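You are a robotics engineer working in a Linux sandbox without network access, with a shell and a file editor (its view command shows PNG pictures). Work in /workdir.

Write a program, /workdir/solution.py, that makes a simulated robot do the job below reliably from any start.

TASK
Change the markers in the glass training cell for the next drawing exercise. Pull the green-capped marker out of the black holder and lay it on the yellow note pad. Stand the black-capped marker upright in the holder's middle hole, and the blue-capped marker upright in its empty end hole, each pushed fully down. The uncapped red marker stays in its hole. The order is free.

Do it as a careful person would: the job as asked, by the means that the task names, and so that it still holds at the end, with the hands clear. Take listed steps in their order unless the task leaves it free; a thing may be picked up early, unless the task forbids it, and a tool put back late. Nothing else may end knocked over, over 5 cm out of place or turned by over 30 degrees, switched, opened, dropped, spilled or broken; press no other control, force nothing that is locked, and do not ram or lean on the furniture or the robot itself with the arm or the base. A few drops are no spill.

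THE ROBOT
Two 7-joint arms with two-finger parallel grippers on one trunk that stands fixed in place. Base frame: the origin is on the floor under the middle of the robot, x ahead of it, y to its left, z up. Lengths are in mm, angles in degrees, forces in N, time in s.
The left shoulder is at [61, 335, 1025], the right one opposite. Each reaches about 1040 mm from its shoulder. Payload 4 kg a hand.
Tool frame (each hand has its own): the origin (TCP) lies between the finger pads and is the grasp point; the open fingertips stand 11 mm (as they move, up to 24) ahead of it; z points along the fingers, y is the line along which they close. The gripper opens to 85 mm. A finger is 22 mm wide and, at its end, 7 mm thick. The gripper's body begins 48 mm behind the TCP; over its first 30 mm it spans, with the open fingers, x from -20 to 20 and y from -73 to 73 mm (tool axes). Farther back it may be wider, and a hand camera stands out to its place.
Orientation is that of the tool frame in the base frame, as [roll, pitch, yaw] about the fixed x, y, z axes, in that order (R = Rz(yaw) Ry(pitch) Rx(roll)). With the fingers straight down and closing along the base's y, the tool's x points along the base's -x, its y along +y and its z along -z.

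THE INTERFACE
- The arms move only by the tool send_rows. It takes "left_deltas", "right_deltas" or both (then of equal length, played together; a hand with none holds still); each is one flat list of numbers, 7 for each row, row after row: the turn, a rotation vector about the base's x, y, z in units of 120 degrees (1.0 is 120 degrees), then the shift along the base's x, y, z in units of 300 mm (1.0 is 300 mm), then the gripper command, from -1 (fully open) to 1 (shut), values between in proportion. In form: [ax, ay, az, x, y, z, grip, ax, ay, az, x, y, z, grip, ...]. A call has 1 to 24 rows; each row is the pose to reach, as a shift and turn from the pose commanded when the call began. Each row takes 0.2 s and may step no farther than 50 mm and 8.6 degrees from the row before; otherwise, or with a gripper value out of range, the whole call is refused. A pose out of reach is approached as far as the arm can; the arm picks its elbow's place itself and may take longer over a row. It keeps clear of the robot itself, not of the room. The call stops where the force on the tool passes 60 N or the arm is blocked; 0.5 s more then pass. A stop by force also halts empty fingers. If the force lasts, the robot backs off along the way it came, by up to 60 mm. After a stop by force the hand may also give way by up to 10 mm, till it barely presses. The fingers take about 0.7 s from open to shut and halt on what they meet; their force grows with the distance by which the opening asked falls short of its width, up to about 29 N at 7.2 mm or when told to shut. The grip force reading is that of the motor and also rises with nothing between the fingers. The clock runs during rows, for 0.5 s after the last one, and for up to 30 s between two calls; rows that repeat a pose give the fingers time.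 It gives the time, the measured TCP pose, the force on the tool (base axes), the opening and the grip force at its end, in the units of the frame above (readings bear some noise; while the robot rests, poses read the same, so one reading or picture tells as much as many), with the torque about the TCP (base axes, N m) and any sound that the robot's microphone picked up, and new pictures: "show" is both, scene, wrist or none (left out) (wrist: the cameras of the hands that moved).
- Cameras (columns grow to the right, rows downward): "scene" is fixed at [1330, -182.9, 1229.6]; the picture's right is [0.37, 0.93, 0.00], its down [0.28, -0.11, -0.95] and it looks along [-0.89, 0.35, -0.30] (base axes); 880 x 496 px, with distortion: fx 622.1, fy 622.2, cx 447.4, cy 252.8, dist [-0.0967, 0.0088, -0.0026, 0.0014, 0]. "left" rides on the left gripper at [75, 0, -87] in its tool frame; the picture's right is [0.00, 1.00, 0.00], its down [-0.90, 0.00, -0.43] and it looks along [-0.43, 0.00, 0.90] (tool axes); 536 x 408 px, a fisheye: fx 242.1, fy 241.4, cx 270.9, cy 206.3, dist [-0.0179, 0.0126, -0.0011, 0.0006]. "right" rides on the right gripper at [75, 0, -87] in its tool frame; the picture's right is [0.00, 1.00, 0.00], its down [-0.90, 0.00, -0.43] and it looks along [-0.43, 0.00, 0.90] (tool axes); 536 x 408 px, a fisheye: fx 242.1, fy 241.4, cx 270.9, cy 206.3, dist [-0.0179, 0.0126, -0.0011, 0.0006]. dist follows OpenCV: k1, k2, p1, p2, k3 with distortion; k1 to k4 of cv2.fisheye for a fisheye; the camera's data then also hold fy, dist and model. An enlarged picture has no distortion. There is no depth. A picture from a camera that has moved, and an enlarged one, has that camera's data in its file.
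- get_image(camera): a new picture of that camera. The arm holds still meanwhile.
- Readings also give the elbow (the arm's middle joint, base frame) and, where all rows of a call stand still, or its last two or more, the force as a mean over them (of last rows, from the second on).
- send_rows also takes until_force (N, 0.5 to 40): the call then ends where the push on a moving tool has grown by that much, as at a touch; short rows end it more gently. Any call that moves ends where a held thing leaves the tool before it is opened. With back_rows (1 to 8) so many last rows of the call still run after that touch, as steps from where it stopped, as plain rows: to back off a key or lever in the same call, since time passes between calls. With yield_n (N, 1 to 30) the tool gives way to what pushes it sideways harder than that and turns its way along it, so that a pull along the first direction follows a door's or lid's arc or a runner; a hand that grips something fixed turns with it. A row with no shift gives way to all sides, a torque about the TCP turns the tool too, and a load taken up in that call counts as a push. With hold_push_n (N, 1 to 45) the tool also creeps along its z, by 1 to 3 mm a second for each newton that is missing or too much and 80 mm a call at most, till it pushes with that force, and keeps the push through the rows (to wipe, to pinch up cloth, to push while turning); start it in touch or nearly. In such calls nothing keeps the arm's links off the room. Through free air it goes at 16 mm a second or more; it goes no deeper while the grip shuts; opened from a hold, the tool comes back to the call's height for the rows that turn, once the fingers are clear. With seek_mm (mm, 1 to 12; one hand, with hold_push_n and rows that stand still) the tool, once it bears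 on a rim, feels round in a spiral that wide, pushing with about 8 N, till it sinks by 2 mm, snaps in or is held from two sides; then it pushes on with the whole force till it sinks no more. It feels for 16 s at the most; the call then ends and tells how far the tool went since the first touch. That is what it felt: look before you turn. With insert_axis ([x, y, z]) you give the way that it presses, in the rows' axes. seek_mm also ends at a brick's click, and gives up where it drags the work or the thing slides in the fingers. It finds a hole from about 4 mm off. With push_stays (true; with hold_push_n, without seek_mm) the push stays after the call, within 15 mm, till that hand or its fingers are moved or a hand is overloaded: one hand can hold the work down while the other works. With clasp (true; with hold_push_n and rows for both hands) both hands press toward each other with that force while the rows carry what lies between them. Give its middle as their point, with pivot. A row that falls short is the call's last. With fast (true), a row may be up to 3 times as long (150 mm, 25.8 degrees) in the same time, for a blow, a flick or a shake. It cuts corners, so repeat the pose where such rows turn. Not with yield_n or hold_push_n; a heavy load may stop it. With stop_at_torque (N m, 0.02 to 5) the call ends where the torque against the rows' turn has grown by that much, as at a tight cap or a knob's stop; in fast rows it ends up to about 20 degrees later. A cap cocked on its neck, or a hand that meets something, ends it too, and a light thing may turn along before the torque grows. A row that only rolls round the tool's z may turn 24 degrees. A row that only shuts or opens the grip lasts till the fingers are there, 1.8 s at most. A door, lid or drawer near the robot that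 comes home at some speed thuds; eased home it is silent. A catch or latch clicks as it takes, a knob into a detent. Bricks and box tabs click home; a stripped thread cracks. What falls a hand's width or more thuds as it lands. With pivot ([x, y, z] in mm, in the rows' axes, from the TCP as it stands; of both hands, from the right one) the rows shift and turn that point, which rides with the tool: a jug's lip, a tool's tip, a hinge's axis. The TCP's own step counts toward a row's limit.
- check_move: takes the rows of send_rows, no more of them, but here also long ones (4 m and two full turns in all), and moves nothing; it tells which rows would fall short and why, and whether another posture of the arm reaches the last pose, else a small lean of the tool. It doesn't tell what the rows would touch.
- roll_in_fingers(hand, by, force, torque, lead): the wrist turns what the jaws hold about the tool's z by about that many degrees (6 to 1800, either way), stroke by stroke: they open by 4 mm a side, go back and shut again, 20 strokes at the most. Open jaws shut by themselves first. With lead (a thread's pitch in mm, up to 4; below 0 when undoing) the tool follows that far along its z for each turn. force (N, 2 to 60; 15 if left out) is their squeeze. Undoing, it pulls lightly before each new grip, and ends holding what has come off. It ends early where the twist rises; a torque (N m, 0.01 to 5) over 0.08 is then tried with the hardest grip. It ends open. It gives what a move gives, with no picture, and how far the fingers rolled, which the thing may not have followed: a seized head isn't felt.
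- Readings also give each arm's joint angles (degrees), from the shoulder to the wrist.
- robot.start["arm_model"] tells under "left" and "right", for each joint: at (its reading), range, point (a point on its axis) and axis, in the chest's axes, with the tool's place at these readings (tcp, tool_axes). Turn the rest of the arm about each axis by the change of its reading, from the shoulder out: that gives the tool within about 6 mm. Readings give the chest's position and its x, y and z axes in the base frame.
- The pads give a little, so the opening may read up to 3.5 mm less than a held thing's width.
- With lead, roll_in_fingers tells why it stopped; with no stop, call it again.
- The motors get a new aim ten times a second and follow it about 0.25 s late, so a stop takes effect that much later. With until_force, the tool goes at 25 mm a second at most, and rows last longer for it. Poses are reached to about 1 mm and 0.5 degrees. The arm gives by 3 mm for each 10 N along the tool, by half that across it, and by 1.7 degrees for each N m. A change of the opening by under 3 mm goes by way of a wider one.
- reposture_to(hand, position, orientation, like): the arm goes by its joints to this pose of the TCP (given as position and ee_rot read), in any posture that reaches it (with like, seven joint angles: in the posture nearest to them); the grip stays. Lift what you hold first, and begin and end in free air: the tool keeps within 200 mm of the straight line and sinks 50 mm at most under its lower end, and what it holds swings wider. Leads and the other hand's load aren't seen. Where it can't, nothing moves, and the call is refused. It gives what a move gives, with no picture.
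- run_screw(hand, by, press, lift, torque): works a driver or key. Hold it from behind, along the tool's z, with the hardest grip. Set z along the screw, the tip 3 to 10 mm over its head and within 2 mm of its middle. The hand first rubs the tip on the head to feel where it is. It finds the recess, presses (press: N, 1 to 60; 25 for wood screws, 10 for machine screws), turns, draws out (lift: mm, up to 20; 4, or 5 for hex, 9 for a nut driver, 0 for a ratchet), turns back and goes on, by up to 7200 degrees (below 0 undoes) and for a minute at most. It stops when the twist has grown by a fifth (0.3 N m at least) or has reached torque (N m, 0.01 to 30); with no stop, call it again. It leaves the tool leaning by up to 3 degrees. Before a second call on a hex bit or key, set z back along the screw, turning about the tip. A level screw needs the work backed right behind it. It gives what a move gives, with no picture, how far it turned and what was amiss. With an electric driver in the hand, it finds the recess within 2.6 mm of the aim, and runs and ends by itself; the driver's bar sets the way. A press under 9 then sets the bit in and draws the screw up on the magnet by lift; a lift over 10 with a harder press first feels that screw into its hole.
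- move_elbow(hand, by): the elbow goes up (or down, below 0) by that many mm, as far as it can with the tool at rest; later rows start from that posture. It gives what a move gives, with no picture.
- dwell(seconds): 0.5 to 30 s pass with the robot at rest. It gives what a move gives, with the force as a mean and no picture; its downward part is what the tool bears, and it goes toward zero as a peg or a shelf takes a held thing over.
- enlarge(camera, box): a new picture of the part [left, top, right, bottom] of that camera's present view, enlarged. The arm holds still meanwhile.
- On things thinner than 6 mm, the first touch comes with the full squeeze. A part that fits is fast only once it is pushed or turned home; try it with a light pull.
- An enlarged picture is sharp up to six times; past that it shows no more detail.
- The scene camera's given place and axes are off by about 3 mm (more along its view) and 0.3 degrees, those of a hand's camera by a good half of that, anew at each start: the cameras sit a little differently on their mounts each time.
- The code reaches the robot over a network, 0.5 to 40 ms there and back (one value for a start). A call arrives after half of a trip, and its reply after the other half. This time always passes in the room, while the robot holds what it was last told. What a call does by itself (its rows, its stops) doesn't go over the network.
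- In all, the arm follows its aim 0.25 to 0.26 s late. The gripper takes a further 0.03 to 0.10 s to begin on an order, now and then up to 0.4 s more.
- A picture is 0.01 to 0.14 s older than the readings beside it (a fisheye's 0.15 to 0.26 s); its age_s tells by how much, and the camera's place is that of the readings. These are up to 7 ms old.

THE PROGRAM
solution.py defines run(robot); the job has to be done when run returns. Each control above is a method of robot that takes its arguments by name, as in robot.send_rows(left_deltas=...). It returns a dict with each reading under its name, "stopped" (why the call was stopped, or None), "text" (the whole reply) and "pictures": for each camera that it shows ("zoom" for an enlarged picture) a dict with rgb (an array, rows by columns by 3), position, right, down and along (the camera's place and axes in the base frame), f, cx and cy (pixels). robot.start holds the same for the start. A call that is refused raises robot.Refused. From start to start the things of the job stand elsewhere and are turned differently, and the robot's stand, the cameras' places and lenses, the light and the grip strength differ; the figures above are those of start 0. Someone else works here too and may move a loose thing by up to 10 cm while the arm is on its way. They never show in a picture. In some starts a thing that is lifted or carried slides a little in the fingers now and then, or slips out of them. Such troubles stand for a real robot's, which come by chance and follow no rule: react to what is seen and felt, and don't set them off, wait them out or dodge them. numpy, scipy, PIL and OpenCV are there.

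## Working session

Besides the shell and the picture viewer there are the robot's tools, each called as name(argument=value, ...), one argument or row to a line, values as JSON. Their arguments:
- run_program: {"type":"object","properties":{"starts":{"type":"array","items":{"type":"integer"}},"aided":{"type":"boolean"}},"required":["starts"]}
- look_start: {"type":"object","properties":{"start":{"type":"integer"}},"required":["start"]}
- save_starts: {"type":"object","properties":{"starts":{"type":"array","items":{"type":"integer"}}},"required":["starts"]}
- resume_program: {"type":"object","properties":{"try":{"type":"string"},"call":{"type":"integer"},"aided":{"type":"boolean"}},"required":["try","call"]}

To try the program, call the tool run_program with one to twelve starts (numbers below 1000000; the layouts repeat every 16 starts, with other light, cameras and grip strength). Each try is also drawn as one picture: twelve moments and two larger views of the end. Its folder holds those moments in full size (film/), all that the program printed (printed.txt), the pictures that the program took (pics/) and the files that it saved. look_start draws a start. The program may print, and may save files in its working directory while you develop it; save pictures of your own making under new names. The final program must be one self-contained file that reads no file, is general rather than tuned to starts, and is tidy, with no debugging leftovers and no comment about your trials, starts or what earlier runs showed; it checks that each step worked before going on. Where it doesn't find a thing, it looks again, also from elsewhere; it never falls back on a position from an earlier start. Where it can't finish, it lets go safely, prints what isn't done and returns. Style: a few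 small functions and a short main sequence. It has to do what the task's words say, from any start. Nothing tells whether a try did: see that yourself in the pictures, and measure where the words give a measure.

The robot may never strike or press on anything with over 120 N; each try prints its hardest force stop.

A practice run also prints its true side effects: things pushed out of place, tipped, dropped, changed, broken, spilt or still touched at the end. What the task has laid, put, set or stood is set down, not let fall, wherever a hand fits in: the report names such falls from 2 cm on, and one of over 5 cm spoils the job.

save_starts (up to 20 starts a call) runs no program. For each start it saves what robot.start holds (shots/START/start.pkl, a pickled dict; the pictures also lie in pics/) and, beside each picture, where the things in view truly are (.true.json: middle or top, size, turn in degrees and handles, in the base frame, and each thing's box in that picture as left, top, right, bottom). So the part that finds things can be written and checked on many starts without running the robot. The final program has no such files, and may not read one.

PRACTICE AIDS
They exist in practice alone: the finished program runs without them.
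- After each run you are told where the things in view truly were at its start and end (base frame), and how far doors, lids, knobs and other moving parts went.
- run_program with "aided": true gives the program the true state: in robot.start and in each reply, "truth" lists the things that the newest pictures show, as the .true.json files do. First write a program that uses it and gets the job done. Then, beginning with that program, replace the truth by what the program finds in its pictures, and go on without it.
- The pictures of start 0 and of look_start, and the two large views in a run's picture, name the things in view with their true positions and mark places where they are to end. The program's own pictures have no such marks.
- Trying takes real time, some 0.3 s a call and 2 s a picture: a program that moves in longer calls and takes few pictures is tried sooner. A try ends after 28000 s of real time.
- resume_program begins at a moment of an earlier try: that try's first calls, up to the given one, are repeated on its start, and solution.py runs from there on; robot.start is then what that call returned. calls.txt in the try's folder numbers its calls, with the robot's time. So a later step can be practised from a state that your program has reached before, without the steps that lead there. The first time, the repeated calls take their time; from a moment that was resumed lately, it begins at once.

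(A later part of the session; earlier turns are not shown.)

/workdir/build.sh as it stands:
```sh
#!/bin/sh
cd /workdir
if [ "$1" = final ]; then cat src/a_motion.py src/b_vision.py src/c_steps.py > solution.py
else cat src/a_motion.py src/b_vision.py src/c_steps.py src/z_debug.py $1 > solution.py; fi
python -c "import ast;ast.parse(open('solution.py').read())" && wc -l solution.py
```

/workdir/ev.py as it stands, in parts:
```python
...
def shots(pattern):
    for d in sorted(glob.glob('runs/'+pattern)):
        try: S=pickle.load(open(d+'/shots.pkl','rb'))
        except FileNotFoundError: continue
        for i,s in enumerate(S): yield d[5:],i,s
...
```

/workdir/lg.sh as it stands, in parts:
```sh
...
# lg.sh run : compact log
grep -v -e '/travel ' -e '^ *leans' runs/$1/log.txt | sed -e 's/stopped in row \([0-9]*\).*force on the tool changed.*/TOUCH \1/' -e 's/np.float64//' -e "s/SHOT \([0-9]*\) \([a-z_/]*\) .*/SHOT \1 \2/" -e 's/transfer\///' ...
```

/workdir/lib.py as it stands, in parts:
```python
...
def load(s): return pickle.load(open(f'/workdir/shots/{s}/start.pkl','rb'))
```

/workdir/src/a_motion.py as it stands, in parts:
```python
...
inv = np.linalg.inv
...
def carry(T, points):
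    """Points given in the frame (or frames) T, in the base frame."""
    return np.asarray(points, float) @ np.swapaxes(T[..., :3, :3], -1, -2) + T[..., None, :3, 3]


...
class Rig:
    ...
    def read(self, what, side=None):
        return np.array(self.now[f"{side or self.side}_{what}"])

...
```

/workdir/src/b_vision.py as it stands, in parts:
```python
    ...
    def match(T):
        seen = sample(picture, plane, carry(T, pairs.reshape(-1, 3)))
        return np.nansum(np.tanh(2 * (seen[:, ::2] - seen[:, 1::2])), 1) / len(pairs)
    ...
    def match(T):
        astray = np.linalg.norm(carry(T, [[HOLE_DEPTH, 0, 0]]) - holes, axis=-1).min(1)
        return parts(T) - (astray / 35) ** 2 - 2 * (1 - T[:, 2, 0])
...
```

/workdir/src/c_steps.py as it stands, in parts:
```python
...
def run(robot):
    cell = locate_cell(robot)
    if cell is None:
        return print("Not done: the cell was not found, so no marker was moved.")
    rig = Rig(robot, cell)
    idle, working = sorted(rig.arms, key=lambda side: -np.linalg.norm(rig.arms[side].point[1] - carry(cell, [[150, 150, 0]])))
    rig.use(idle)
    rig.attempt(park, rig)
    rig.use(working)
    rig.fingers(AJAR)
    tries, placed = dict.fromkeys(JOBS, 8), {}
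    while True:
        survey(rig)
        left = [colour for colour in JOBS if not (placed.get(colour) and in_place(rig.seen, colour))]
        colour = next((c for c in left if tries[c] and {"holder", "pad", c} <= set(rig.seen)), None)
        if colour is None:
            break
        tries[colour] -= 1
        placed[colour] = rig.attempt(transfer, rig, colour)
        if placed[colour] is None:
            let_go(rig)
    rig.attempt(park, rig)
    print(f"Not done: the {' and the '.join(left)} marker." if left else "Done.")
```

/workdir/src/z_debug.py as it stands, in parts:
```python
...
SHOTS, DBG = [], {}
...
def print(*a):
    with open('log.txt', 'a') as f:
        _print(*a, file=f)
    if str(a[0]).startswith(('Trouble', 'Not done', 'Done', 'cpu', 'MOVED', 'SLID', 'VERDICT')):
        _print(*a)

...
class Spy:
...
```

```bash
cd /workdir; cat > e15.py <<'E'
import glob,re,sys,numpy as np
np.set_printoptions(precision=1,linewidth=200,suppress=True)
for f in sorted(glob.glob(sys.argv[1]+'/log.txt')):
    out=[];cur=None
    for l in open(f):
        if l.startswith('TAKE'):
            cur=dict(c=l.split()[1],lean=l.split()[3],t0=None,z=[],w=[]);out.append(cur)
        if cur is None: continue
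        m=re.match(r'#\d+ t(\d+) (\S+) p\[(.*?)\].* w([\d.]+) ',l)
        if m:
            t=int(m.group(1))
            if 'take/fingers' in m.group(2): cur['t0']=t
            if 'release/fingers' in m.group(2): cur.setdefault('end','ok'); cur.setdefault('t1',t)
            if 'end' not in cur:
                cur['t']=t; cur['where']=m.group(2).split('/',1)[-1]; cur['last']=l
                k=re.search(r'inhand \[(.*?)\]',l)
                if k and float(m.group(4))>9:
                    v=np.array(k.group(1).split(),float)
                    if abs(v).max()<14: cur['z'].append((v[2]+v[5])/2); cur['w'].append(float(m.group(4)))
        if l.startswith('Trouble') and 'slipped' in l: cur['end']='SLIP'; cur['t1']=cur['t']
    print(f.split('/')[1],' | '.join(f"{c['c'][:4]} {c['lean']} z{np.median(c['z']) if c['z'] else np.nan:.0f} {c.get('end')} {c.get('t1',0)-(c['t0'] or 0)}s" for c in out))
E
python e15.py 'runs/01[12]_*' 2>/dev/null; grep -n "^#11[5-9] \|^#120" runs/012_start111/log.txt | cut -c1-330; grep -h "left the tool" runs/012*/log.txt | sed 's/.*stopped/stopped/' | head -3; sed -n 113,123p runs/012_start111/calls.txt | cut -c1-200
```

```text
011_start12 gree 20 z1 ok 19s | blac 20 z1 ok 33s | blue 0 z0 ok 27s
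011_start18 gree 30 z4 ok 31s | blac 20 z0 ok 46s | blue -15 z-0 ok 17s | blue 20 z0 ok 38s
011_start26 gree 20 z5 ok 23s | blac 20 z0 ok 28s | blue 10 z-0 ok 43s
011_start3 gree 20 z2 ok 17s | blac 20 z0 ok 31s | blue -15 znan SLIP 4s | blue -15 z0 ok 18s | blue 20 z1 SLIP 10s | blue 0 z1 ok 29s
011_start4 gree 20 z4 ok 19s | blac 20 z1 ok 33s | blue -15 z-0 ok 20s | blue 20 z0 SLIP 6s | blue 0 z0 ok 44s
011_start5 gree 20 z4 SLIP 12s | gree 20 z1 ok 13s | blac 20 z0 SLIP 5s | blac 20 znan SLIP 2s | blac 20 z0 ok 34s | blue -15 z-0 ok 18s | blue 10 z0 SLIP 14s | blue -15 z-0 ok 17s | blue 20 z0 ok 23s
012_start100 gree 20 z3 SLIP 14s | gree 20 z0 ok 10s | blac 20 z-2 ok 48s | blue -15 z1 SLIP 9s | blue 0 z1 ok 30s
012_start101 gree 20 z1 ok 20s | blac 20 z0 ok 35s | blue -15 znan SLIP 2s | blue -15 z-1 ok 18s | blue 10 z1 ok 32s
012_start102 gree 20 z5 ok 20s | blac 20 z1 ok 48s | blue -15 z0 ok 16s | blue 20 z1 ok 47s
012_start103 gree 20 z4 ok 31s | blac 20 z1 ok 33s | blue -15 znan SLIP 1s | blue -15 z1 ok 18s | blue 20 z1 ok 26s
012_start104 gree 40 z4 ok 19s | blac 20 z1 ok 33s | blue -15 znan SLIP 2s | blue -15 z1 SLIP 8s | blue -30 znan ok 12s | blue 20 z0 SLIP 6s | blue 0 z0 ok 111s | blue 20 z1 ok 24s
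012_start105 gree 20 z5 ok 32s | blac 20 z1 ok 56s | blue -15 z1 ok 16s | blue 20 z1 ok 115s | blue 20 z0 ok 39s
012_start106 gree 20 z2 ok 23s | blac 20 z0 ok 27s | blue 10 z1 ok 31s
012_start107 gree 20 z2 ok 32s | blac 20 z-0 ok 33s | blue -15 z2 ok 15s | blue 10 z1 ok 24s
012_start108 gree 20 z2 ok 21s | blac 20 z0 ok 57s | blue 0 z1 ok 27s
012_start109 gree 20 z0 ok 19s | blac 20 z0 ok 35s | blue -15 z0 ok 19s | blue 20 z1 ok 33s
012_start110 gree 20 z0 ok 20s | blac 20 z1 ok 43s | blue 0 z0 ok 27s
012_start111 gree 20 z6 ok 20s | blac 20 z1 ok 34s | blue -15 z1 ok 16s | blue 20 z-1 SLIP 10s | blue 0 z2 SLIP 3s | blue -30 z-1 ok 13s | blue 10 z1 SLIP 12s | blue 20 znan SLIP 3s | blue 20 z-2 ok 37s
141:#115 t223 transfer/take/take/move p[633.4 108.7 961.2] F[ 0.3 -0.4 -0.6] w9.9  inhand [-2.1  0.3 -2.1 -2.1 -0.2 -0. ]  
142:#116 t226 transfer/insert/travel p[641.  123.5 971.8] F[-0.7 -0.1 -0.2] w9.9 q[ 24  48  12  45  -8  89 -77] inhand [-2.1  0.9 -2.8 -2.1 -0.3  0. ]  
143:#117 t227 transfer/insert/travel p[649.8 136.8 982.8] F[ 0.3  0.  -0.6] w9.9 q[ 32  48   8  48  16  85 -90] inhand [-2.3  0.6 -2.4 -2.3  0.  -0. ]  
144:#118 t229 transfer/insert/travel p[657.9 151.8 993.1] F[ 0.1 -0.4  0.1] w9.7 q[  38   50    5   55   39   85 -104] inhand [-12.2  -0.1  -5.3 -12.2   0.1  -5. ]  
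145:#119 t231 transfer/insert/travel p[659.9 165.5 995.1] F[-1.3 -0.3 -0.4] w0.0 q[  39   51    3   59   50   85 -111] inhand [ -77.9   -1.4   17.5 -181.   -73.5  -96.6] stopped (left hand): the held thing left the tool; the commanded pose is now the measured one 
147:#120 t232 let_go/fingers p[660.  165.8 995.3] F[-0.1  0.3  0.1] w31.8    
stopped in row 7 (left hand): the held thing left the tool; the commanded pose is now the measured one 
stopped (left hand): the held thing left the tool; the commanded pose is now the measured one 
stopped (left hand): the held thing left the tool; the commanded pose is now the measured one 
113 219.6 s send_rows
114 221.4 s send_rows
115 223.3 s send_rows
116 225.5 s reposture_to
117 227.4 s reposture_to
118 229.3 s reposture_to
119 230.7 s reposture_to
120 232.4 s send_rows
121 233.7 s send_rows
122 235.5 s reposture_to
123 237.1 s reposture_to
```

```bash
cd /workdir; python - <<'E'
import re
s=open('src/a_motion.py').read()
old=[l for l in s.split('\n') if l.startswith('PECKS')][0]
s=s.replace(old,"PECKS = [1.3 * k ** 0.5 * np.array([np.cos(2.4 * k), np.sin(2.4 * k)]) for k in range(50)]   # a spiral round a hole")
open('src/a_motion.py','w').write(s)
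E
cat > src/y_stress.py <<'E'


# ================================================================ practice harness: random drops while carrying
_plain = Spy.__getattr__


def _dropping(self, name):
    call = _plain(self, name)

    def wrapped(**k):
        r = call(**k)
        rig = DBG.get('rig')
        luck = DBG.setdefault('luck', np.random.default_rng(int(self.start['pictures']['scene']['rgb'].sum())))
        if name == 'reposture_to' and rig.held is not None and not r['stopped'] and luck.random() < 0.2 and DBG.setdefault('drops', 0) < 6:
            DBG['drops'] += 1
            v = luck.normal(size=3) * 0.02
            print('DROP at', np.array(r[rig.side + '_position']))
            _plain(self, 'send_rows')(**{rig.side + '_deltas': [0, 0, 0, *v, 0.6, 0, 0, 0, *(2 * v), 0.6, 0, 0, 0, *(3 * v), 0.6]})
            r = _plain(self, 'send_rows')(**{rig.side + '_deltas': [0, 0, 0, 0, 0, 0, 1] * 3})
        return r
    return wrapped


Spy.__getattr__ = _dropping
E
sed -i 's/dict.fromkeys(JOBS, 8)/dict.fromkeys(JOBS, 12)/' src/c_steps.py
sed -i "s/if str(a\[0\]).startswith(('Trouble', 'Not done'/if 'slipped' not in str(a[1:]) and str(a[0]).startswith(('Trouble', 'Not done'/" src/z_debug.py
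./build.sh src/y_stress.py
```

```text
838 solution.py
```

run_program(
  starts=[112,113,114,115,116,117,118,119,120,121,122,123],
  aided=true,
)

```text
start 112: the program ran to its end; ended at 548 s after 294 calls; force stops 0; side effects: none; picture: runs/013_start112/film.png
truly, at the start (base frame, mm): green marker middle [739.0, 281.0, 943.0], turned 180.0 degrees; note pad middle [695.0, -80.0, 850.0], turned 108.0 degrees; black marker middle [672.0, 255.0, 851.0], turned 159.0 degrees; black marker holder second hole top [778.0, 281.0, 877.0], turned -179.0 degrees; blue marker middle [766.0, 122.0, 851.0], turned -90.0 degrees; black marker holder third hole top [739.0, 281.0, 877.0], turned -179.0 degrees; cell door middle [251.0, 401.0, 1227.0], turned to 105.0 degrees (shut 0.0, open 110.0); cell door handle middle [-15.0, 518.0, 1170.0], turned to 0.0 degrees (shut 0.0, open 90.0)
truly, at the end (base frame, mm): green marker middle [694.0, -81.0, 859.0], turned -104.0 degrees; note pad middle [695.0, -80.0, 850.0], turned 108.0 degrees; black marker middle [687.0, 247.0, 851.0], turned 34.0 degrees; black marker holder second hole top [778.0, 281.0, 877.0], turned -179.0 degrees; blue marker middle [740.0, 281.0, 943.0], turned -99.0 degrees; black marker holder third hole top [739.0, 281.0, 877.0], turned -179.0 degrees; cell door middle [251.0, 401.0, 1227.0], turned to 105.0 degrees (shut 0.0, open 110.0)
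truly, parts that move: cell door turns from 0 (shut) to 110 (open) degrees: 105 at the start, 105 to 105 on the way, 105 at the end; cell door handle turns from 0 (shut) to 90 (open) degrees: 0 at the start, 0 to 0 on the way, 0 at the end; toy car wheel turns from 0 (shut) to 360 (open) degrees: 0 at the start, 0 to 0 on the way, 0 at the end; toy car wheel turns from 0 (shut) to 360 (open) degrees: 0 at the start, 0 to 0 on the way, 0 at the end; toy car wheel turns from 0 (shut) to 360 (open) degrees: 0 at the start, 0 to 0 on the way, 0 at the end; controller main switch turns from 0 (shut) to 90 (open) degrees: 90 at the start, 90 to 90 on the way, 90 at the end; toy car wheel turns from 0 (shut) to 360 (open) degrees: 0 at the start, 0 to 0 on the way, 0 at the end
Trouble: the arm fell short: None
Trouble: the arm fell short: None
Trouble: the arm fell short: None
Trouble: the arm fell short: None
Trouble: no clear way for the arm
Trouble: no clear way for the arm
Trouble: no clear way for the arm
Trouble: no clear way for the arm
Trouble: no clear way for the arm
Trouble: no clear way for the arm
Trouble: no clear way for the arm
Trouble: no clear way for the arm
Trouble: no clear way for the arm
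Trouble: no clear way for the arm
Not done: the black marker.
VERDICT tilt black 89.0 blue 0.0 green-pad [-1. -1.  9.]
cpu 156

start 113: the program ran to its end; ended at 429 s after 228 calls; force stops 0; side effects: none; picture: runs/013_start113/film.png
truly, at the start (base frame, mm): green marker middle [689.0, 331.0, 943.0], turned -180.0 degrees; note pad middle [637.0, -30.0, 850.0], turned 137.0 degrees; black marker middle [622.0, 306.0, 851.0], turned 159.0 degrees; black marker holder second hole top [728.0, 332.0, 877.0], turned -179.0 degrees; blue marker middle [716.0, 172.0, 851.0], turned -90.0 degrees; black marker holder third hole top [689.0, 331.0, 877.0], turned -179.0 degrees; cell door middle [201.0, 451.0, 1227.0], turned to 105.0 degrees (shut 0.0, open 110.0); marker cap middle [689.0, 331.0, 999.0], turned -180.0 degrees; marker cap middle [605.0, 252.0, 852.0], turned 159.0 degrees
truly, at the end (base frame, mm): green marker middle [634.0, -40.0, 859.0], turned 167.0 degrees; note pad middle [637.0, -30.0, 850.0], turned 137.0 degrees; black marker middle [692.0, 285.0, 851.0], turned -111.0 degrees; black marker holder second hole top [727.0, 332.0, 877.0], turned -179.0 degrees; blue marker middle [689.0, 330.0, 943.0], turned -83.0 degrees; black marker holder third hole top [689.0, 331.0, 877.0], turned -179.0 degrees; cell door middle [201.0, 451.0, 1227.0], turned to 105.0 degrees (shut 0.0, open 110.0)
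truly, parts that move: cell door turns from 0 (shut) to 110 (open) degrees: 105 at the start, 105 to 105 on the way, 105 at the end; toy car wheel turns from 0 (shut) to 360 (open) degrees: 0 at the start, 0 to 0 on the way, 0 at the end; toy car wheel turns from 0 (shut) to 360 (open) degrees: 0 at the start, 0 to 0 on the way, 0 at the end; toy car wheel turns from 0 (shut) to 360 (open) degrees: 0 at the start, 0 to 0 on the way, 0 at the end; controller main switch turns from 0 (shut) to 90 (open) degrees: 90 at the start, 90 to 90 on the way, 90 at the end
Trouble: the arm fell short: None
Trouble: no clear way for the arm
Trouble: no clear way for the arm
Trouble: no clear way for the arm
Trouble: no clear way for the arm
Trouble: no clear way for the arm
Trouble: no clear way for the arm
Trouble: no clear way for the arm
Trouble: no clear way for the arm
Trouble: no clear way for the arm
Trouble: no clear way for the arm
Trouble: the arm fell short: None
Not done: the black marker.
VERDICT tilt black 89.0 blue 0.0 green-pad [ -3. -10.   9.]
cpu 132

start 114: the program ran to its end; ended at 934 s after 648 calls; force stops 0; side effects: marker green was dropped, not set down; picture: runs/013_start114/film.png
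truly, at the start (base frame, mm): green marker middle [689.0, 281.0, 943.0], turned -180.0 degrees; note pad middle [709.0, -132.0, 848.0], turned 129.0 degrees; black marker middle [622.0, 256.0, 851.0], turned 159.0 degrees; black marker holder second hole top [728.0, 282.0, 877.0], turned -179.0 degrees; blue marker middle [716.0, 122.0, 851.0], turned -90.0 degrees; black marker holder third hole top [689.0, 281.0, 877.0], turned -179.0 degrees; cell door middle [201.0, 401.0, 1227.0], turned to 105.0 degrees (shut 0.0, open 110.0); marker cap middle [605.0, 202.0, 852.0], turned 159.0 degrees; marker cap middle [689.0, 281.0, 999.0], turned -180.0 degrees
truly, at the end (base frame, mm): green marker middle [732.0, 133.0, 860.0], turned -172.0 degrees; note pad middle [709.0, -132.0, 848.0], turned 129.0 degrees; black marker middle [662.0, 255.0, 851.0], turned -161.0 degrees; black marker holder second hole top [728.0, 282.0, 877.0], turned -179.0 degrees; blue marker middle [716.0, 123.0, 851.0], turned -90.0 degrees; black marker holder third hole top [689.0, 281.0, 877.0], turned -179.0 degrees; cell door middle [201.0, 401.0, 1227.0], turned to 105.0 degrees (shut 0.0, open 110.0); cell door handle middle [-65.0, 518.0, 1170.0], turned to 0.0 degrees (shut 0.0, open 90.0)
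truly, parts that move: cell door turns from 0 (shut) to 110 (open) degrees: 105 at the start, 105 to 105 on the way, 105 at the end; toy car wheel turns from 0 (shut) to 360 (open) degrees: 0 at the start, 0 to 0 on the way, 0 at the end; toy car wheel turns from 0 (shut) to 360 (open) degrees: 0 at the start, 0 to 0 on the way, 0 at the end; toy car wheel turns from 0 (shut) to 360 (open) degrees: 0 at the start, 0 to 0 on the way, 0 at the end; cell door handle turns from 0 (shut) to 90 (open) degrees: 0 at the start, 0 to 0 on the way, 0 at the end
Trouble: no clear way for the arm
Trouble: no clear way for the arm
Trouble: no clear way for the arm
Trouble: no clear way for the arm
Trouble: no clear way for the arm
Trouble: no clear way for the arm
Trouble: no clear way for the arm
Trouble: no clear way for the arm
Trouble: no clear way for the arm
Trouble: no clear way for the arm
Trouble: no clear way for the arm
Trouble: the arm fell short: None
Trouble: no clear way for the arm
Trouble: no clear way for the arm
Trouble: no clear way for the arm
Trouble: no clear way for the arm
Trouble: no clear way for the arm
Trouble: no clear way for the arm
Trouble: no clear way for the arm
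Trouble: no clear way for the arm
Trouble: no clear way for the arm
Trouble: no clear way for the arm
Trouble: no clear way for the arm
Trouble: no clear way for the arm
Trouble: no clear way for the arm
Trouble: no clear way for the arm
Trouble: no clear way for the arm
Trouble: no clear way for the arm
Trouble: no clear way for the arm
Trouble: no clear way for the arm
Trouble: no clear way for the arm
Trouble: no clear way for the arm
Trouble: no clear way for the arm
Trouble: no clear way for the arm
Trouble: no clear way for the arm
Not done: the green and the black and the blue marker.
VERDICT tilt black 89.0 blue 89.0 green-pad [ 23. 265.  12.]
cpu 328

start 115: the program ran to its end; ended at 599 s after 317 calls; force stops 0; side effects: none; picture: runs/013_start115/film.png
truly, at the start (base frame, mm): green marker middle [739.0, 381.0, 943.0], turned -180.0 degrees; note pad middle [667.0, 35.0, 850.0], turned 76.0 degrees; black marker middle [672.0, 356.0, 851.0], turned 159.0 degrees; black marker holder second hole top [778.0, 382.0, 877.0], turned -179.0 degrees; blue marker middle [766.0, 222.0, 851.0], turned -90.0 degrees; black marker holder third hole top [739.0, 381.0, 877.0], turned -179.0 degrees; cell door middle [251.0, 501.0, 1227.0], turned to 105.0 degrees (shut 0.0, open 110.0); cell door handle middle [-15.0, 618.0, 1170.0], turned to 0.0 degrees (shut 0.0, open 90.0)
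truly, at the end (base frame, mm): green marker middle [678.0, 33.0, 859.0], turned -73.0 degrees; note pad middle [667.0, 35.0, 850.0], turned 75.0 degrees; black marker middle [786.0, 381.0, 943.0], turned -110.0 degrees; black marker holder second hole top [780.0, 381.0, 877.0], turned -178.0 degrees; blue marker middle [740.0, 379.0, 943.0], turned 176.0 degrees; black marker holder third hole top [741.0, 380.0, 877.0], turned -178.0 degrees; cell door middle [251.0, 501.0, 1227.0], turned to 105.0 degrees (shut 0.0, open 110.0)
truly, parts that move: cell door turns from 0 (shut) to 110 (open) degrees: 105 at the start, 105 to 105 on the way, 105 at the end; cell door handle turns from 0 (shut) to 90 (open) degrees: 0 at the start, 0 to 0 on the way, 0 at the end; toy car wheel turns from 0 (shut) to 360 (open) degrees: 0 at the start, 0 to 0 on the way, 0 at the end; toy car wheel turns from 0 (shut) to 360 (open) degrees: 0 at the start, 0 to 0 on the way, 0 at the end; toy car wheel turns from 0 (shut) to 360 (open) degrees: 0 at the start, 0 to 0 on the way, 0 at the end; controller main switch turns from 0 (shut) to 90 (open) degrees: 90 at the start, 90 to 90 on the way, 90 at the end; toy car wheel turns from 0 (shut) to 360 (open) degrees: 0 at the start, 0 to 0 on the way, 0 at the end
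Trouble: the arm fell short: None
MOVED black marker [776. 381. 943.] [784. 381. 943.] #149-150
Trouble: the arm fell short: None
Trouble: the arm fell short: None
Done.
VERDICT tilt black 7.1 blue 0.0 green-pad [11. -2.  9.]
cpu 86

start 116: the program ran to its end; ended at 606 s after 343 calls; force stops 0; side effects: marker green was dropped, not set down; marker black was dropped, not set down; picture: runs/013_start116/film.png
truly, at the start (base frame, mm): green marker middle [739.0, 331.0, 943.0], turned 180.0 degrees; note pad middle [624.0, -21.0, 850.0], turned 19.0 degrees; black marker middle [672.0, 305.0, 851.0], turned 159.0 degrees; black marker holder second hole top [778.0, 331.0, 877.0], turned -179.0 degrees; blue marker middle [766.0, 172.0, 851.0], turned -90.0 degrees; black marker holder third hole top [739.0, 331.0, 877.0], turned -179.0 degrees; cell door middle [251.0, 451.0, 1227.0], turned to 105.0 degrees (shut 0.0, open 110.0); marker cap middle [739.0, 331.0, 999.0], turned 180.0 degrees; marker cap middle [655.0, 252.0, 852.0], turned 159.0 degrees
truly, at the end (base frame, mm): green marker middle [789.0, 188.0, 851.0], turned 88.0 degrees; note pad middle [624.0, -21.0, 850.0], turned 19.0 degrees; black marker middle [814.0, 264.0, 851.0], turned -102.0 degrees; black marker holder second hole top [778.0, 331.0, 877.0], turned -179.0 degrees; blue marker middle [766.0, 172.0, 851.0], turned -90.0 degrees; black marker holder third hole top [739.0, 331.0, 877.0], turned -179.0 degrees; cell door middle [251.0, 451.0, 1227.0], turned to 105.0 degrees (shut 0.0, open 110.0); cell door handle middle [-15.0, 568.0, 1170.0], turned to 0.0 degrees (shut 0.0, open 90.0)
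truly, parts that move: cell door turns from 0 (shut) to 110 (open) degrees: 105 at the start, 105 to 105 on the way, 105 at the end; toy car wheel turns from 0 (shut) to 360 (open) degrees: 0 at the start, 0 to 0 on the way, 0 at the end; toy car wheel turns from 0 (shut) to 360 (open) degrees: 0 at the start, 0 to 0 on the way, 0 at the end; toy car wheel turns from 0 (shut) to 360 (open) degrees: 0 at the start, 0 to 0 on the way, 0 at the end; cell door handle turns from 0 (shut) to 90 (open) degrees: 0 at the start, 0 to 0 on the way, 0 at the end
Trouble: no clear way for the arm
Trouble: no clear way for the arm
Trouble: no clear way for the arm
Trouble: no clear way for the arm
Trouble: no clear way for the arm
Trouble: no clear way for the arm
Trouble: no clear way for the arm
Trouble: no clear way for the arm
Trouble: no clear way for the arm
Trouble: no clear way for the arm
Trouble: no clear way for the arm
Trouble: no clear way for the arm
Trouble: no clear way for the arm
Trouble: no clear way for the arm
Trouble: no clear way for the arm
Trouble: no clear way for the arm
Trouble: no clear way for the arm
Trouble: no clear way for the arm
Trouble: no clear way for the arm
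Trouble: no clear way for the arm
Trouble: no clear way for the arm
Trouble: no clear way for the arm
Trouble: no clear way for the arm
Trouble: no clear way for the arm
Trouble: no clear way for the arm
Trouble: no clear way for the arm
Trouble: no clear way for the arm
Trouble: no clear way for the arm
Trouble: no clear way for the arm
Trouble: no clear way for the arm
Trouble: no clear way for the arm
Trouble: no clear way for the arm
Trouble: no clear way for the arm
Trouble: no clear way for the arm
Not done: the green and the black and the blue marker.
VERDICT tilt black 89.0 blue 89.0 green-pad [165. 209.   1.]
cpu 285

start 117: the program ran to its end; ended at 696 s after 379 calls; force stops 0; side effects: marker green was dropped, not set down; picture: runs/013_start117/film.png
truly, at the start (base frame, mm): green marker middle [739.0, 331.0, 943.0], turned -180.0 degrees; note pad middle [648.0, -39.0, 850.0], turned 56.0 degrees; black marker middle [672.0, 306.0, 851.0], turned 159.0 degrees; blue marker middle [766.0, 172.0, 851.0], turned -90.0 degrees; black marker holder third hole top [739.0, 331.0, 877.0], turned -179.0 degrees; cell door middle [251.0, 451.0, 1227.0], turned to 105.0 degrees (shut 0.0, open 110.0); marker cap middle [739.0, 331.0, 999.0], turned -180.0 degrees; marker cap middle [655.0, 252.0, 852.0], turned 159.0 degrees
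truly, at the end (base frame, mm): green marker middle [657.0, -40.0, 859.0], turned 22.0 degrees; note pad middle [647.0, -39.0, 850.0], turned 56.0 degrees; black marker middle [696.0, 311.0, 851.0], turned -149.0 degrees; black marker holder second hole top [778.0, 332.0, 877.0], turned -179.0 degrees; blue marker middle [738.0, 331.0, 943.0], turned 82.0 degrees; black marker holder third hole top [739.0, 331.0, 877.0], turned -179.0 degrees; cell door middle [251.0, 451.0, 1227.0], turned to 105.0 degrees (shut 0.0, open 110.0); cell door handle middle [-15.0, 568.0, 1170.0], turned to 0.0 degrees (shut 0.0, open 90.0)
truly, parts that move: cell door turns from 0 (shut) to 110 (open) degrees: 105 at the start, 105 to 105 on the way, 105 at the end; toy car wheel turns from 0 (shut) to 360 (open) degrees: 0 at the start, 0 to 0 on the way, 0 at the end; controller main switch turns from 0 (shut) to 90 (open) degrees: 90 at the start, 90 to 90 on the way, 90 at the end; toy car wheel turns from 0 (shut) to 360 (open) degrees: 0 at the start, 0 to 0 on the way, 0 at the end; toy car wheel turns from 0 (shut) to 360 (open) degrees: 0 at the start, 0 to 0 on the way, 0 at the end; toy car wheel turns from 0 (shut) to 360 (open) degrees: 0 at the start, 0 to 0 on the way, 0 at the end; cell door handle turns from 0 (shut) to 90 (open) degrees: 0 at the start, 0 to 0 on the way, 0 at the end
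Trouble: the arm fell short: None
Trouble: the arm fell short: None
Trouble: the arm fell short: None
Trouble: no clear way for the arm
Trouble: no clear way for the arm
Trouble: no clear way for the arm
Trouble: no clear way for the arm
Trouble: no clear way for the arm
Trouble: no clear way for the arm
Trouble: no clear way for the arm
Trouble: no clear way for the arm
Trouble: no clear way for the arm
Trouble: no clear way for the arm
Trouble: no clear way for the arm
Trouble: the arm fell short: None
Trouble: the arm fell short: None
Not done: the black marker.
VERDICT tilt black 89.0 blue 0.0 green-pad [10. -1.  9.]
cpu 179

start 118: the program ran to its end; ended at 588 s after 330 calls; force stops 0; side effects: marker black was dropped, not set down; picture: runs/013_start118/film.png
truly, at the start (base frame, mm): green marker middle [739.0, 281.0, 943.0], turned 180.0 degrees; note pad middle [655.0, -132.0, 850.0], turned -121.0 degrees; black marker middle [672.0, 255.0, 851.0], turned 159.0 degrees; black marker holder second hole top [778.0, 281.0, 877.0], turned -179.0 degrees; blue marker middle [766.0, 122.0, 851.0], turned -90.0 degrees; black marker holder third hole top [739.0, 281.0, 877.0], turned -179.0 degrees; cell door middle [251.0, 401.0, 1227.0], turned to 105.0 degrees (shut 0.0, open 110.0); marker cap middle [739.0, 281.0, 999.0], turned 180.0 degrees; marker cap middle [655.0, 202.0, 852.0], turned 159.0 degrees
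truly, at the end (base frame, mm): green marker middle [644.0, -129.0, 859.0], turned -91.0 degrees; note pad middle [655.0, -132.0, 850.0], turned -121.0 degrees; black marker middle [774.0, 223.0, 851.0], turned 84.0 degrees; black marker holder second hole top [778.0, 282.0, 877.0], turned -179.0 degrees; blue marker middle [736.0, 275.0, 943.0], turned -142.0 degrees; black marker holder third hole top [739.0, 281.0, 877.0], turned -179.0 degrees; cell door middle [251.0, 401.0, 1227.0], turned to 105.0 degrees (shut 0.0, open 110.0)
truly, parts that move: cell door turns from 0 (shut) to 110 (open) degrees: 105 at the start, 105 to 105 on the way, 105 at the end; toy car wheel turns from 0 (shut) to 360 (open) degrees: 0 at the start, 0 to 0 on the way, 0 at the end; toy car wheel turns from 0 (shut) to 360 (open) degrees: 0 at the start, 0 to 0 on the way, 0 at the end; toy car wheel turns from 0 (shut) to 360 (open) degrees: 0 at the start, 0 to 0 on the way, 0 at the end; controller main switch turns from 0 (shut) to 90 (open) degrees: 90 at the start, 90 to 90 on the way, 90 at the end; toy car wheel turns from 0 (shut) to 360 (open) degrees: 0 at the start, 0 to 0 on the way, 0 at the end
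MOVED blue marker [766. 122. 851.] [769.  90. 851.] #26-27
Trouble: no clear way for the arm
Trouble: no clear way for the arm
Trouble: no clear way for the arm
Trouble: no clear way for the arm
Trouble: no clear way for the arm
Trouble: no clear way for the arm
Trouble: no clear way for the arm
Trouble: no clear way for the arm
Trouble: no clear way for the arm
Trouble: no clear way for the arm
Trouble: no clear way for the arm
Trouble: the arm fell short: None
Trouble: the arm fell short: None
Not done: the black marker.
VERDICT tilt black 89.0 blue 8.7 green-pad [-11.   3.   9.]
cpu 167

start 119: the program ran to its end; ended at 552 s after 314 calls; force stops 0; side effects: marker green was dropped, not set down; picture: runs/013_start119/film.png
truly, at the start (base frame, mm): green marker middle [689.0, 281.0, 943.0], turned -180.0 degrees; note pad middle [598.0, -81.0, 850.0], turned 118.0 degrees; black marker middle [622.0, 256.0, 851.0], turned 159.0 degrees; black marker holder second hole top [728.0, 282.0, 877.0], turned -179.0 degrees; blue marker middle [716.0, 122.0, 851.0], turned -90.0 degrees; black marker holder third hole top [689.0, 281.0, 877.0], turned -179.0 degrees; cell door middle [201.0, 401.0, 1227.0], turned to 105.0 degrees (shut 0.0, open 110.0); marker cap middle [605.0, 202.0, 852.0], turned 159.0 degrees; marker cap middle [689.0, 281.0, 999.0], turned -180.0 degrees
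truly, at the end (base frame, mm): green marker middle [712.0, 222.0, 851.0], turned 72.0 degrees; note pad middle [598.0, -81.0, 850.0], turned 118.0 degrees; black marker middle [735.0, 289.0, 943.0], turned -157.0 degrees; black marker holder second hole top [728.0, 282.0, 877.0], turned -179.0 degrees; blue marker middle [690.0, 283.0, 943.0], turned 37.0 degrees; black marker holder third hole top [689.0, 281.0, 877.0], turned -179.0 degrees; cell door middle [201.0, 401.0, 1227.0], turned to 105.0 degrees (shut 0.0, open 110.0); cell door handle middle [-65.0, 518.0, 1170.0], turned to 0.0 degrees (shut 0.0, open 90.0)
truly, parts that move: cell door turns from 0 (shut) to 110 (open) degrees: 105 at the start, 105 to 105 on the way, 105 at the end; toy car wheel turns from 0 (shut) to 360 (open) degrees: 0 at the start, 0 to 0 on the way, 0 at the end; toy car wheel turns from 0 (shut) to 360 (open) degrees: 0 at the start, 0 to 0 on the way, 0 at the end; toy car wheel turns from 0 (shut) to 360 (open) degrees: 0 at the start, 0 to 0 on the way, 0 at the end; controller main switch turns from 0 (shut) to 90 (open) degrees: 90 at the start, 90 to 90 on the way, 90 at the end; cell door handle turns from 0 (shut) to 90 (open) degrees: 0 at the start, 0 to 0 on the way, 0 at the end
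Trouble: no clear way for the arm
Trouble: no clear way for the arm
Trouble: no clear way for the arm
Trouble: no clear way for the arm
Trouble: no clear way for the arm
Trouble: no clear way for the arm
Trouble: no clear way for the arm
Trouble: no clear way for the arm
Trouble: no clear way for the arm
Trouble: no clear way for the arm
Trouble: no clear way for the arm
Trouble: the arm fell short: None
Trouble: the arm fell short: None
Not done: the green marker.
VERDICT tilt black 10.9 blue 0.0 red 77.2 green-pad [114. 303.   1.]
cpu 145

start 120: the program ran to its end; ended at 650 s after 356 calls; force stops 0; side effects: none; picture: runs/013_start120/film.png
truly, at the start (base frame, mm): green marker middle [739.0, 281.0, 943.0], turned 180.0 degrees; note pad middle [783.0, -95.0, 848.0], turned -171.0 degrees; black marker middle [672.0, 255.0, 851.0], turned 159.0 degrees; blue marker middle [766.0, 122.0, 851.0], turned -90.0 degrees; black marker holder third hole top [739.0, 281.0, 877.0], turned -179.0 degrees; cell door middle [251.0, 401.0, 1227.0], turned to 105.0 degrees (shut 0.0, open 110.0); cell door handle middle [-15.0, 518.0, 1170.0], turned to 0.0 degrees (shut 0.0, open 90.0); marker cap middle [655.0, 202.0, 852.0], turned 159.0 degrees
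truly, at the end (base frame, mm): green marker middle [783.0, -84.0, 857.0], turned -141.0 degrees; note pad middle [783.0, -95.0, 848.0], turned -171.0 degrees; black marker middle [810.0, 222.0, 851.0], turned 117.0 degrees; black marker holder second hole top [778.0, 281.0, 877.0], turned -179.0 degrees; blue marker middle [741.0, 281.0, 943.0], turned -146.0 degrees; black marker holder third hole top [739.0, 281.0, 877.0], turned -179.0 degrees; cell door middle [251.0, 401.0, 1227.0], turned to 105.0 degrees (shut 0.0, open 110.0); cell door handle middle [-15.0, 518.0, 1170.0], turned to 0.0 degrees (shut 0.0, open 90.0)
truly, parts that move: cell door turns from 0 (shut) to 110 (open) degrees: 105 at the start, 105 to 105 on the way, 105 at the end; cell door handle turns from 0 (shut) to 90 (open) degrees: 0 at the start, 0 to 0 on the way, 0 at the end; toy car wheel turns from 0 (shut) to 360 (open) degrees: 0 at the start, 0 to 0 on the way, 0 at the end; controller main switch turns from 0 (shut) to 90 (open) degrees: 90 at the start, 90 to 90 on the way, 90 at the end; toy car wheel turns from 0 (shut) to 360 (open) degrees: 0 at the start, 0 to 0 on the way, 0 at the end; toy car wheel turns from 0 (shut) to 360 (open) degrees: 0 at the start, 0 to 0 on the way, 0 at the end
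MOVED blue marker [766. 122. 851.] [769.  88. 851.] #27-28
Trouble: the arm fell short: None
Trouble: the arm fell short: None
Trouble: the arm fell short: None
Trouble: no clear way for the arm
Trouble: no clear way for the arm
Trouble: no clear way for the arm
Trouble: no clear way for the arm
Trouble: no clear way for the arm
Trouble: no clear way for the arm
Trouble: no clear way for the arm
Trouble: no clear way for the arm
Trouble: no clear way for the arm
Trouble: no clear way for the arm
Trouble: the arm fell short: None
Not done: the black marker.
VERDICT tilt black 89.0 blue 0.0 green-pad [ 0. 11.  9.]
cpu 170

start 121: the program ran to its end; ended at 630 s after 396 calls; force stops 0; side effects: marker green was dropped, not set down; picture: runs/013_start121/film.png
truly, at the start (base frame, mm): green marker middle [739.0, 281.0, 943.0], turned 180.0 degrees; note pad middle [632.0, -90.0, 850.0], turned 103.0 degrees; black marker middle [672.0, 255.0, 851.0], turned 159.0 degrees; black marker holder second hole top [778.0, 281.0, 877.0], turned -179.0 degrees; blue marker middle [766.0, 122.0, 851.0], turned -90.0 degrees; black marker holder third hole top [739.0, 281.0, 877.0], turned -179.0 degrees; cell door middle [251.0, 401.0, 1227.0], turned to 105.0 degrees (shut 0.0, open 110.0); marker cap middle [739.0, 281.0, 999.0], turned 180.0 degrees; marker cap middle [655.0, 202.0, 852.0], turned 159.0 degrees
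truly, at the end (base frame, mm): green marker middle [746.0, 148.0, 858.0], turned -143.0 degrees; note pad middle [632.0, -90.0, 850.0], turned 103.0 degrees; black marker middle [778.0, 281.0, 943.0], turned -115.0 degrees; black marker holder second hole top [778.0, 281.0, 877.0], turned -179.0 degrees; blue marker middle [766.0, 123.0, 851.0], turned -90.0 degrees; black marker holder third hole top [739.0, 281.0, 877.0], turned -179.0 degrees; cell door middle [251.0, 401.0, 1227.0], turned to 105.0 degrees (shut 0.0, open 110.0)
truly, parts that move: cell door turns from 0 (shut) to 110 (open) degrees: 105 at the start, 105 to 105 on the way, 105 at the end; toy car wheel turns from 0 (shut) to 360 (open) degrees: 0 at the start, 0 to 0 on the way, 0 at the end; toy car wheel turns from 0 (shut) to 360 (open) degrees: 0 at the start, 0 to 0 on the way, 0 at the end; toy car wheel turns from 0 (shut) to 360 (open) degrees: 0 at the start, 0 to 0 on the way, 0 at the end
Trouble: no clear way for the arm
Trouble: no clear way for the arm
Trouble: no clear way for the arm
Trouble: no clear way for the arm
Trouble: no clear way for the arm
Trouble: no clear way for the arm
Trouble: no clear way for the arm
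Trouble: no clear way for the arm
Trouble: no clear way for the arm
Trouble: no clear way for the arm
Trouble: no clear way for the arm
Trouble: no clear way for the arm
Trouble: no clear way for the arm
Trouble: no clear way for the arm
Trouble: no clear way for the arm
Trouble: no clear way for the arm
Trouble: no clear way for the arm
Trouble: no clear way for the arm
Trouble: no clear way for the arm
Trouble: no clear way for the arm
Trouble: no clear way for the arm
Trouble: no clear way for the arm
Trouble: no clear way for the arm
Not done: the green and the blue marker.
VERDICT tilt black 0.0 blue 89.0 green-pad [114. 238.   8.]
cpu 221

start 122: the program ran to its end; ended at 475 s after 259 calls; force stops 0; side effects: none; picture: runs/013_start122/film.png
truly, at the start (base frame, mm): green marker middle [686.0, -288.0, 943.0], turned 135.0 degrees; note pad middle [427.0, -479.0, 850.0], turned 73.0 degrees; black marker middle [621.0, -259.0, 851.0], turned 114.0 degrees; black marker holder second hole top [714.0, -315.0, 877.0], turned 136.0 degrees; blue marker middle [593.0, -420.0, 851.0], turned -135.0 degrees; black marker holder third hole top [686.0, -288.0, 877.0], turned 136.0 degrees; cell door middle [426.0, 141.0, 1227.0], turned to 105.0 degrees (shut 0.0, open 110.0); marker cap middle [686.0, -288.0, 999.0], turned 135.0 degrees; marker cap middle [571.0, -285.0, 852.0], turned 114.0 degrees; marker cap middle [634.0, -458.0, 852.0], turned -135.0 degrees
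truly, at the end (base frame, mm): green marker middle [433.0, -477.0, 859.0], turned 44.0 degrees; note pad middle [427.0, -479.0, 850.0], turned 73.0 degrees; black marker middle [638.0, -302.0, 851.0], turned -166.0 degrees; black marker holder second hole top [714.0, -315.0, 877.0], turned 136.0 degrees; blue marker middle [686.0, -288.0, 943.0], turned -98.0 degrees; black marker holder third hole top [686.0, -288.0, 877.0], turned 136.0 degrees; cell door middle [426.0, 141.0, 1227.0], turned to 105.0 degrees (shut 0.0, open 110.0)
truly, parts that move: cell door turns from 0 (shut) to 110 (open) degrees: 105 at the start, 105 to 105 on the way, 105 at the end; toy car wheel turns from 0 (shut) to 360 (open) degrees: 0 at the start, 0 to 0 on the way, 0 at the end; cell door handle turns from 0 (shut) to 90 (open) degrees: 0 at the start, 0 to 0 on the way, 0 at the end; toy car wheel turns from 0 (shut) to 360 (open) degrees: 0 at the start, 0 to 0 on the way, 0 at the end; toy car wheel turns from 0 (shut) to 360 (open) degrees: 0 at the start, 0 to 0 on the way, 0 at the end
Trouble: the arm fell short: None
Trouble: the arm fell short: None
Trouble: no clear way for the arm
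Trouble: no clear way for the arm
Trouble: no clear way for the arm
Trouble: no clear way for the arm
Trouble: no clear way for the arm
Trouble: no clear way for the arm
Trouble: no clear way for the arm
Trouble: no clear way for the arm
Trouble: no clear way for the arm
Trouble: no clear way for the arm
Not done: the black marker.
VERDICT tilt black 89.0 blue 0.0 green-pad [6. 2. 9.]
cpu 137

start 123: the program ran to its end; ended at 627 s after 349 calls; force stops 0; side effects: none; picture: runs/013_start123/film.png
truly, at the start (base frame, mm): green marker middle [739.0, 281.0, 943.0], turned 180.0 degrees; note pad middle [764.0, 19.0, 848.0], turned 90.0 degrees; black marker middle [672.0, 255.0, 851.0], turned 159.0 degrees; black marker holder second hole top [778.0, 281.0, 877.0], turned -179.0 degrees; blue marker middle [766.0, 122.0, 851.0], turned -90.0 degrees; black marker holder third hole top [739.0, 281.0, 877.0], turned -179.0 degrees; cell door middle [251.0, 401.0, 1227.0], turned to 105.0 degrees (shut 0.0, open 110.0); marker cap middle [739.0, 281.0, 999.0], turned 180.0 degrees; marker cap middle [655.0, 202.0, 852.0], turned 159.0 degrees
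truly, at the end (base frame, mm): green marker middle [776.0, 152.0, 859.0], turned 26.0 degrees; note pad middle [764.0, 19.0, 848.0], turned 90.0 degrees; black marker middle [699.0, 229.0, 851.0], turned 28.0 degrees; black marker holder second hole top [778.0, 281.0, 877.0], turned -179.0 degrees; blue marker middle [766.0, 129.0, 851.0], turned 93.0 degrees; black marker holder third hole top [739.0, 281.0, 877.0], turned -179.0 degrees; cell door middle [251.0, 401.0, 1227.0], turned to 105.0 degrees (shut 0.0, open 110.0)
truly, parts that move: cell door turns from 0 (shut) to 110 (open) degrees: 105 at the start, 105 to 105 on the way, 105 at the end; toy car wheel turns from 0 (shut) to 360 (open) degrees: 0 at the start, 0 to 0 on the way, 0 at the end; toy car wheel turns from 0 (shut) to 360 (open) degrees: 0 at the start, 0 to 0 on the way, 0 at the end; toy car wheel turns from 0 (shut) to 360 (open) degrees: 0 at the start, 0 to 0 on the way, 0 at the end
MOVED blue marker [766. 122. 851.] [766. 129. 851.] #32-33
Trouble: no clear way for the arm
Trouble: no clear way for the arm
Trouble: no clear way for the arm
Trouble: no clear way for the arm
Trouble: no clear way for the arm
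Trouble: no clear way for the arm
Trouble: no clear way for the arm
Trouble: no clear way for the arm
Trouble: no clear way for the arm
Trouble: no clear way for the arm
Trouble: no clear way for the arm
Trouble: the arm fell short: None
Trouble: no clear way for the arm
Trouble: no clear way for the arm
Trouble: no clear way for the arm
Trouble: no clear way for the arm
Trouble: no clear way for the arm
Trouble: no clear way for the arm
Trouble: no clear way for the arm
Trouble: no clear way for the arm
Trouble: no clear way for the arm
Trouble: no clear way for the arm
Trouble: no clear way for the arm
Trouble: no clear way for the arm
Trouble: no clear way for the arm
Trouble: no clear way for the arm
Trouble: no clear way for the arm
Trouble: no clear way for the arm
Trouble: no clear way for the arm
Trouble: no clear way for the arm
Trouble: no clear way for the arm
Trouble: no clear way for the arm
Trouble: no clear way for the arm
Trouble: no clear way for the arm
Trouble: no clear way for the arm
Not done: the green and the black and the blue marker.
VERDICT tilt black 89.0 blue 89.0 green-pad [ 12. 133.  11.]
cpu 291
```

```bash
cd /workdir; cat sheet.py; cat ev.py; for s in 112 113 114 116 117 118 119 120 121 122 123; do echo "== $s"; grep -e DROP -e TAKE -e '^Trouble' runs/013_start$s/log.txt | sed -e 's/Trouble: the marker slipped.*/slip/' -e 's/Trouble: no clear way for the arm/NCW/' -e 's/Trouble: the arm fell short.*/short/' -e 's/TAKE //' -e 's/ lean//' | tr '\n' ';' | sed -e 's/\(\(green\|black\|blue\) -\?[0-9]*;NCW;\)\{3,\}/\2 NCW...;/g' | cut -c1-420; echo; done
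```

```text
"""sheet.py run:idx,idx run:idx ... -> pics/a.png"""
import pickle,sys,glob,numpy as np
from PIL import Image,ImageDraw
ims=[]
for a in sys.argv[1:]:
    run,_,idx=a.partition(':'); d=sorted(glob.glob('runs/'+run))[0]
    S=pickle.load(open(d+'/shots.pkl','rb'))
    for i in ([int(v) for v in idx.split(',')] if idx else range(len(S))):
        im=Image.fromarray(S[i]['pic']['rgb']); ImageDraw.Draw(im).text((3,3),f"{run} {i} {S[i]['tag'][-40:]}",fill=(255,0,0)); ims.append(im)
W=Image.new('RGB',(536*3,410*((len(ims)+2)//3)))
for i,im in enumerate(ims): W.paste(im,(536*(i%3),410*(i//3)))
W.save('pics/a.png')
"""Shared helpers for evaluating finders on saved shots."""
exec(open('src/a_motion.py').read()); exec(open('src/b_vision.py').read()); exec(open('src/c_steps.py').read())
import pickle,time,glob,sys
np.set_printoptions(precision=1,suppress=True,linewidth=220)
_fit=fit; D={}
def fit(match,place,seeds,spread,least):
    T=_fit(match,place,seeds,spread,-9); D['s']=0 if T is None else match(T[None])[0]; D['match']=match; return T
def true_ends(truth,colour):
    for t in truth or []:
        if t['name']==colour+' marker':
            caps=np.array([c['centre'] for c in truth if c['name']=='marker cap'] or [[0,0,0]]); d=caps-t['centre']
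            d=d[np.argmin(abs(np.linalg.norm(d,axis=1)-56))]
            if abs(np.linalg.norm(d)-56)<3:
                d=d/np.linalg.norm(d); return np.array([t['centre']-66*d,t['centre']+74*d])
def tr(s,name):
    return next((t for t in s['truth'] or [] if t['name']==name),None)
def shots(pattern):
    for d in sorted(glob.glob('runs/'+pattern)):
        try: S=pickle.load(open(d+'/shots.pkl','rb'))
        except FileNotFoundError: continue
        for i,s in enumerate(S): yield d[5:],i,s
def true_holder(s):
    t=tr(s,'black marker holder')
    return None if t is None else frame(*t['centre'][:2],FLOOR,t['yaw']+179.6)
== 112
green 20;DROP at [708.5  73.2 984.9];slip;short;green -30;DROP at [715.6  -3.2 966.2];slip;short;green -15;black 20;DROP at [678.5 239.3 968.6];slip;short;black 20;DROP at [679.5 223.5 974.9];slip;short;black NCW...;blue -15;blue 20;

== 113
green 20;black 20;DROP at [626.4 278.3 972.8];slip;short;black 20;DROP at [658.7 247.1 987.1];slip;black NCW...;blue 0;DROP at [714.7 181.1 973.1];slip;short;blue 0;

== 114
green 30;DROP at [691.2  92.  988.6];slip;green NCW...;black 20;DROP at [634.8 230.9 973.6];slip;short;blue NCW...;

== 116
green 20;DROP at [ 693.1  230.1 1003.1];slip;green NCW...;black 20;DROP at [709.7 241.3 992.1];slip;blue NCW...;

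== 117
green 20;DROP at [654.7 -36.9 969.3];slip;short;green 20;slip;green 20;DROP at [654.3 -36.5 968.4];slip;short;green 20;black 20;DROP at [691.2 271.3 977.1];slip;short;black NCW...;blue -15;blue 20;DROP at [656.5 199.9 973.5];slip;short;blue 10;DROP at [ 716.6  214.2 1003.6];slip;blue -30;DROP at [723.5 184.5 963. ];slip;short;blue 0;

== 118
green 20;DROP at [709.3 189.1 997.7];slip;green -45;black 20;DROP at [717.  181.9 997.8];slip;black NCW...;blue -15;slip;blue -15;DROP at [699.3 119.4 963. ];slip;short;blue 0;DROP at [707.1 147.6 989.9];slip;blue 0;DROP at [714.6 169.  976.5];slip;short;blue 0;

== 119
green 20;DROP at [657.8 191.6 996.7];slip;green NCW...;black 20;DROP at [648.1 210.  983. ];slip;short;black 10;blue -15;blue 20;DROP at [657.2 144.5 990.2];slip;blue -30;DROP at [676.5 154.6 965.3];slip;short;blue 10;

== 120
green 40;DROP at [736.9 197.3 998.9];slip;green -45;slip;green -30;DROP at [763.   -8.9 968.3];slip;short;green -30;DROP at [771.4 -68.3 969.1];slip;short;green -45;black 20;DROP at [673.9 241.3 968.7];slip;short;black 20;DROP at [ 725.4  171.8 1004.2];slip;black NCW...;blue -30;slip;blue -15;DROP at [639.3  33.4 962.7];slip;short;blue 20;

== 121
green 20;DROP at [694.7 148.9 994.5];slip;green NCW...;black 20;blue NCW...;

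== 122
green 20;slip;green 20;slip;green 20;black 20;DROP at [ 602.5 -277.5  979.4];slip;short;black 20;DROP at [ 619.  -327.2  972.9];slip;short;black NCW...;blue 10;

== 123
green 20;DROP at [742.7 125.9 984.9];slip;green NCW...;black 20;DROP at [691.3 211.3 982.6];slip;short;blue NCW...;
```

```bash
cd /workdir; cat > e16.py <<'E'
from ev import *
from PIL import Image,ImageDraw
ims=[]
for s in (112,113,114,116,117,118,119,120,121,122,123):
    S=pickle.load(open(f'runs/013_start{s}/shots.pkl','rb'))
    k=[i for i,x in enumerate(S) if 'survey' in x['tag'] and x['pic'].get('model')=='fisheye' and abs(carry(inv(x['cell']),x['tool'][None,:3,3])[0]-(60,60,250)).max()<10][-1]
    im=Image.fromarray(S[k]['pic']['rgb']).crop((20,0,420,300)); ImageDraw.Draw(im).text((3,3),f"{s} {k}",fill=(255,0,0)); ims.append(im)
W=Image.new('RGB',(1600,900))
for i,im in enumerate(ims): W.paste(im,(400*(i%4),300*(i//4)))
W.save('pics/a.png')
E
python e16.py
```

```text
(no output)
```

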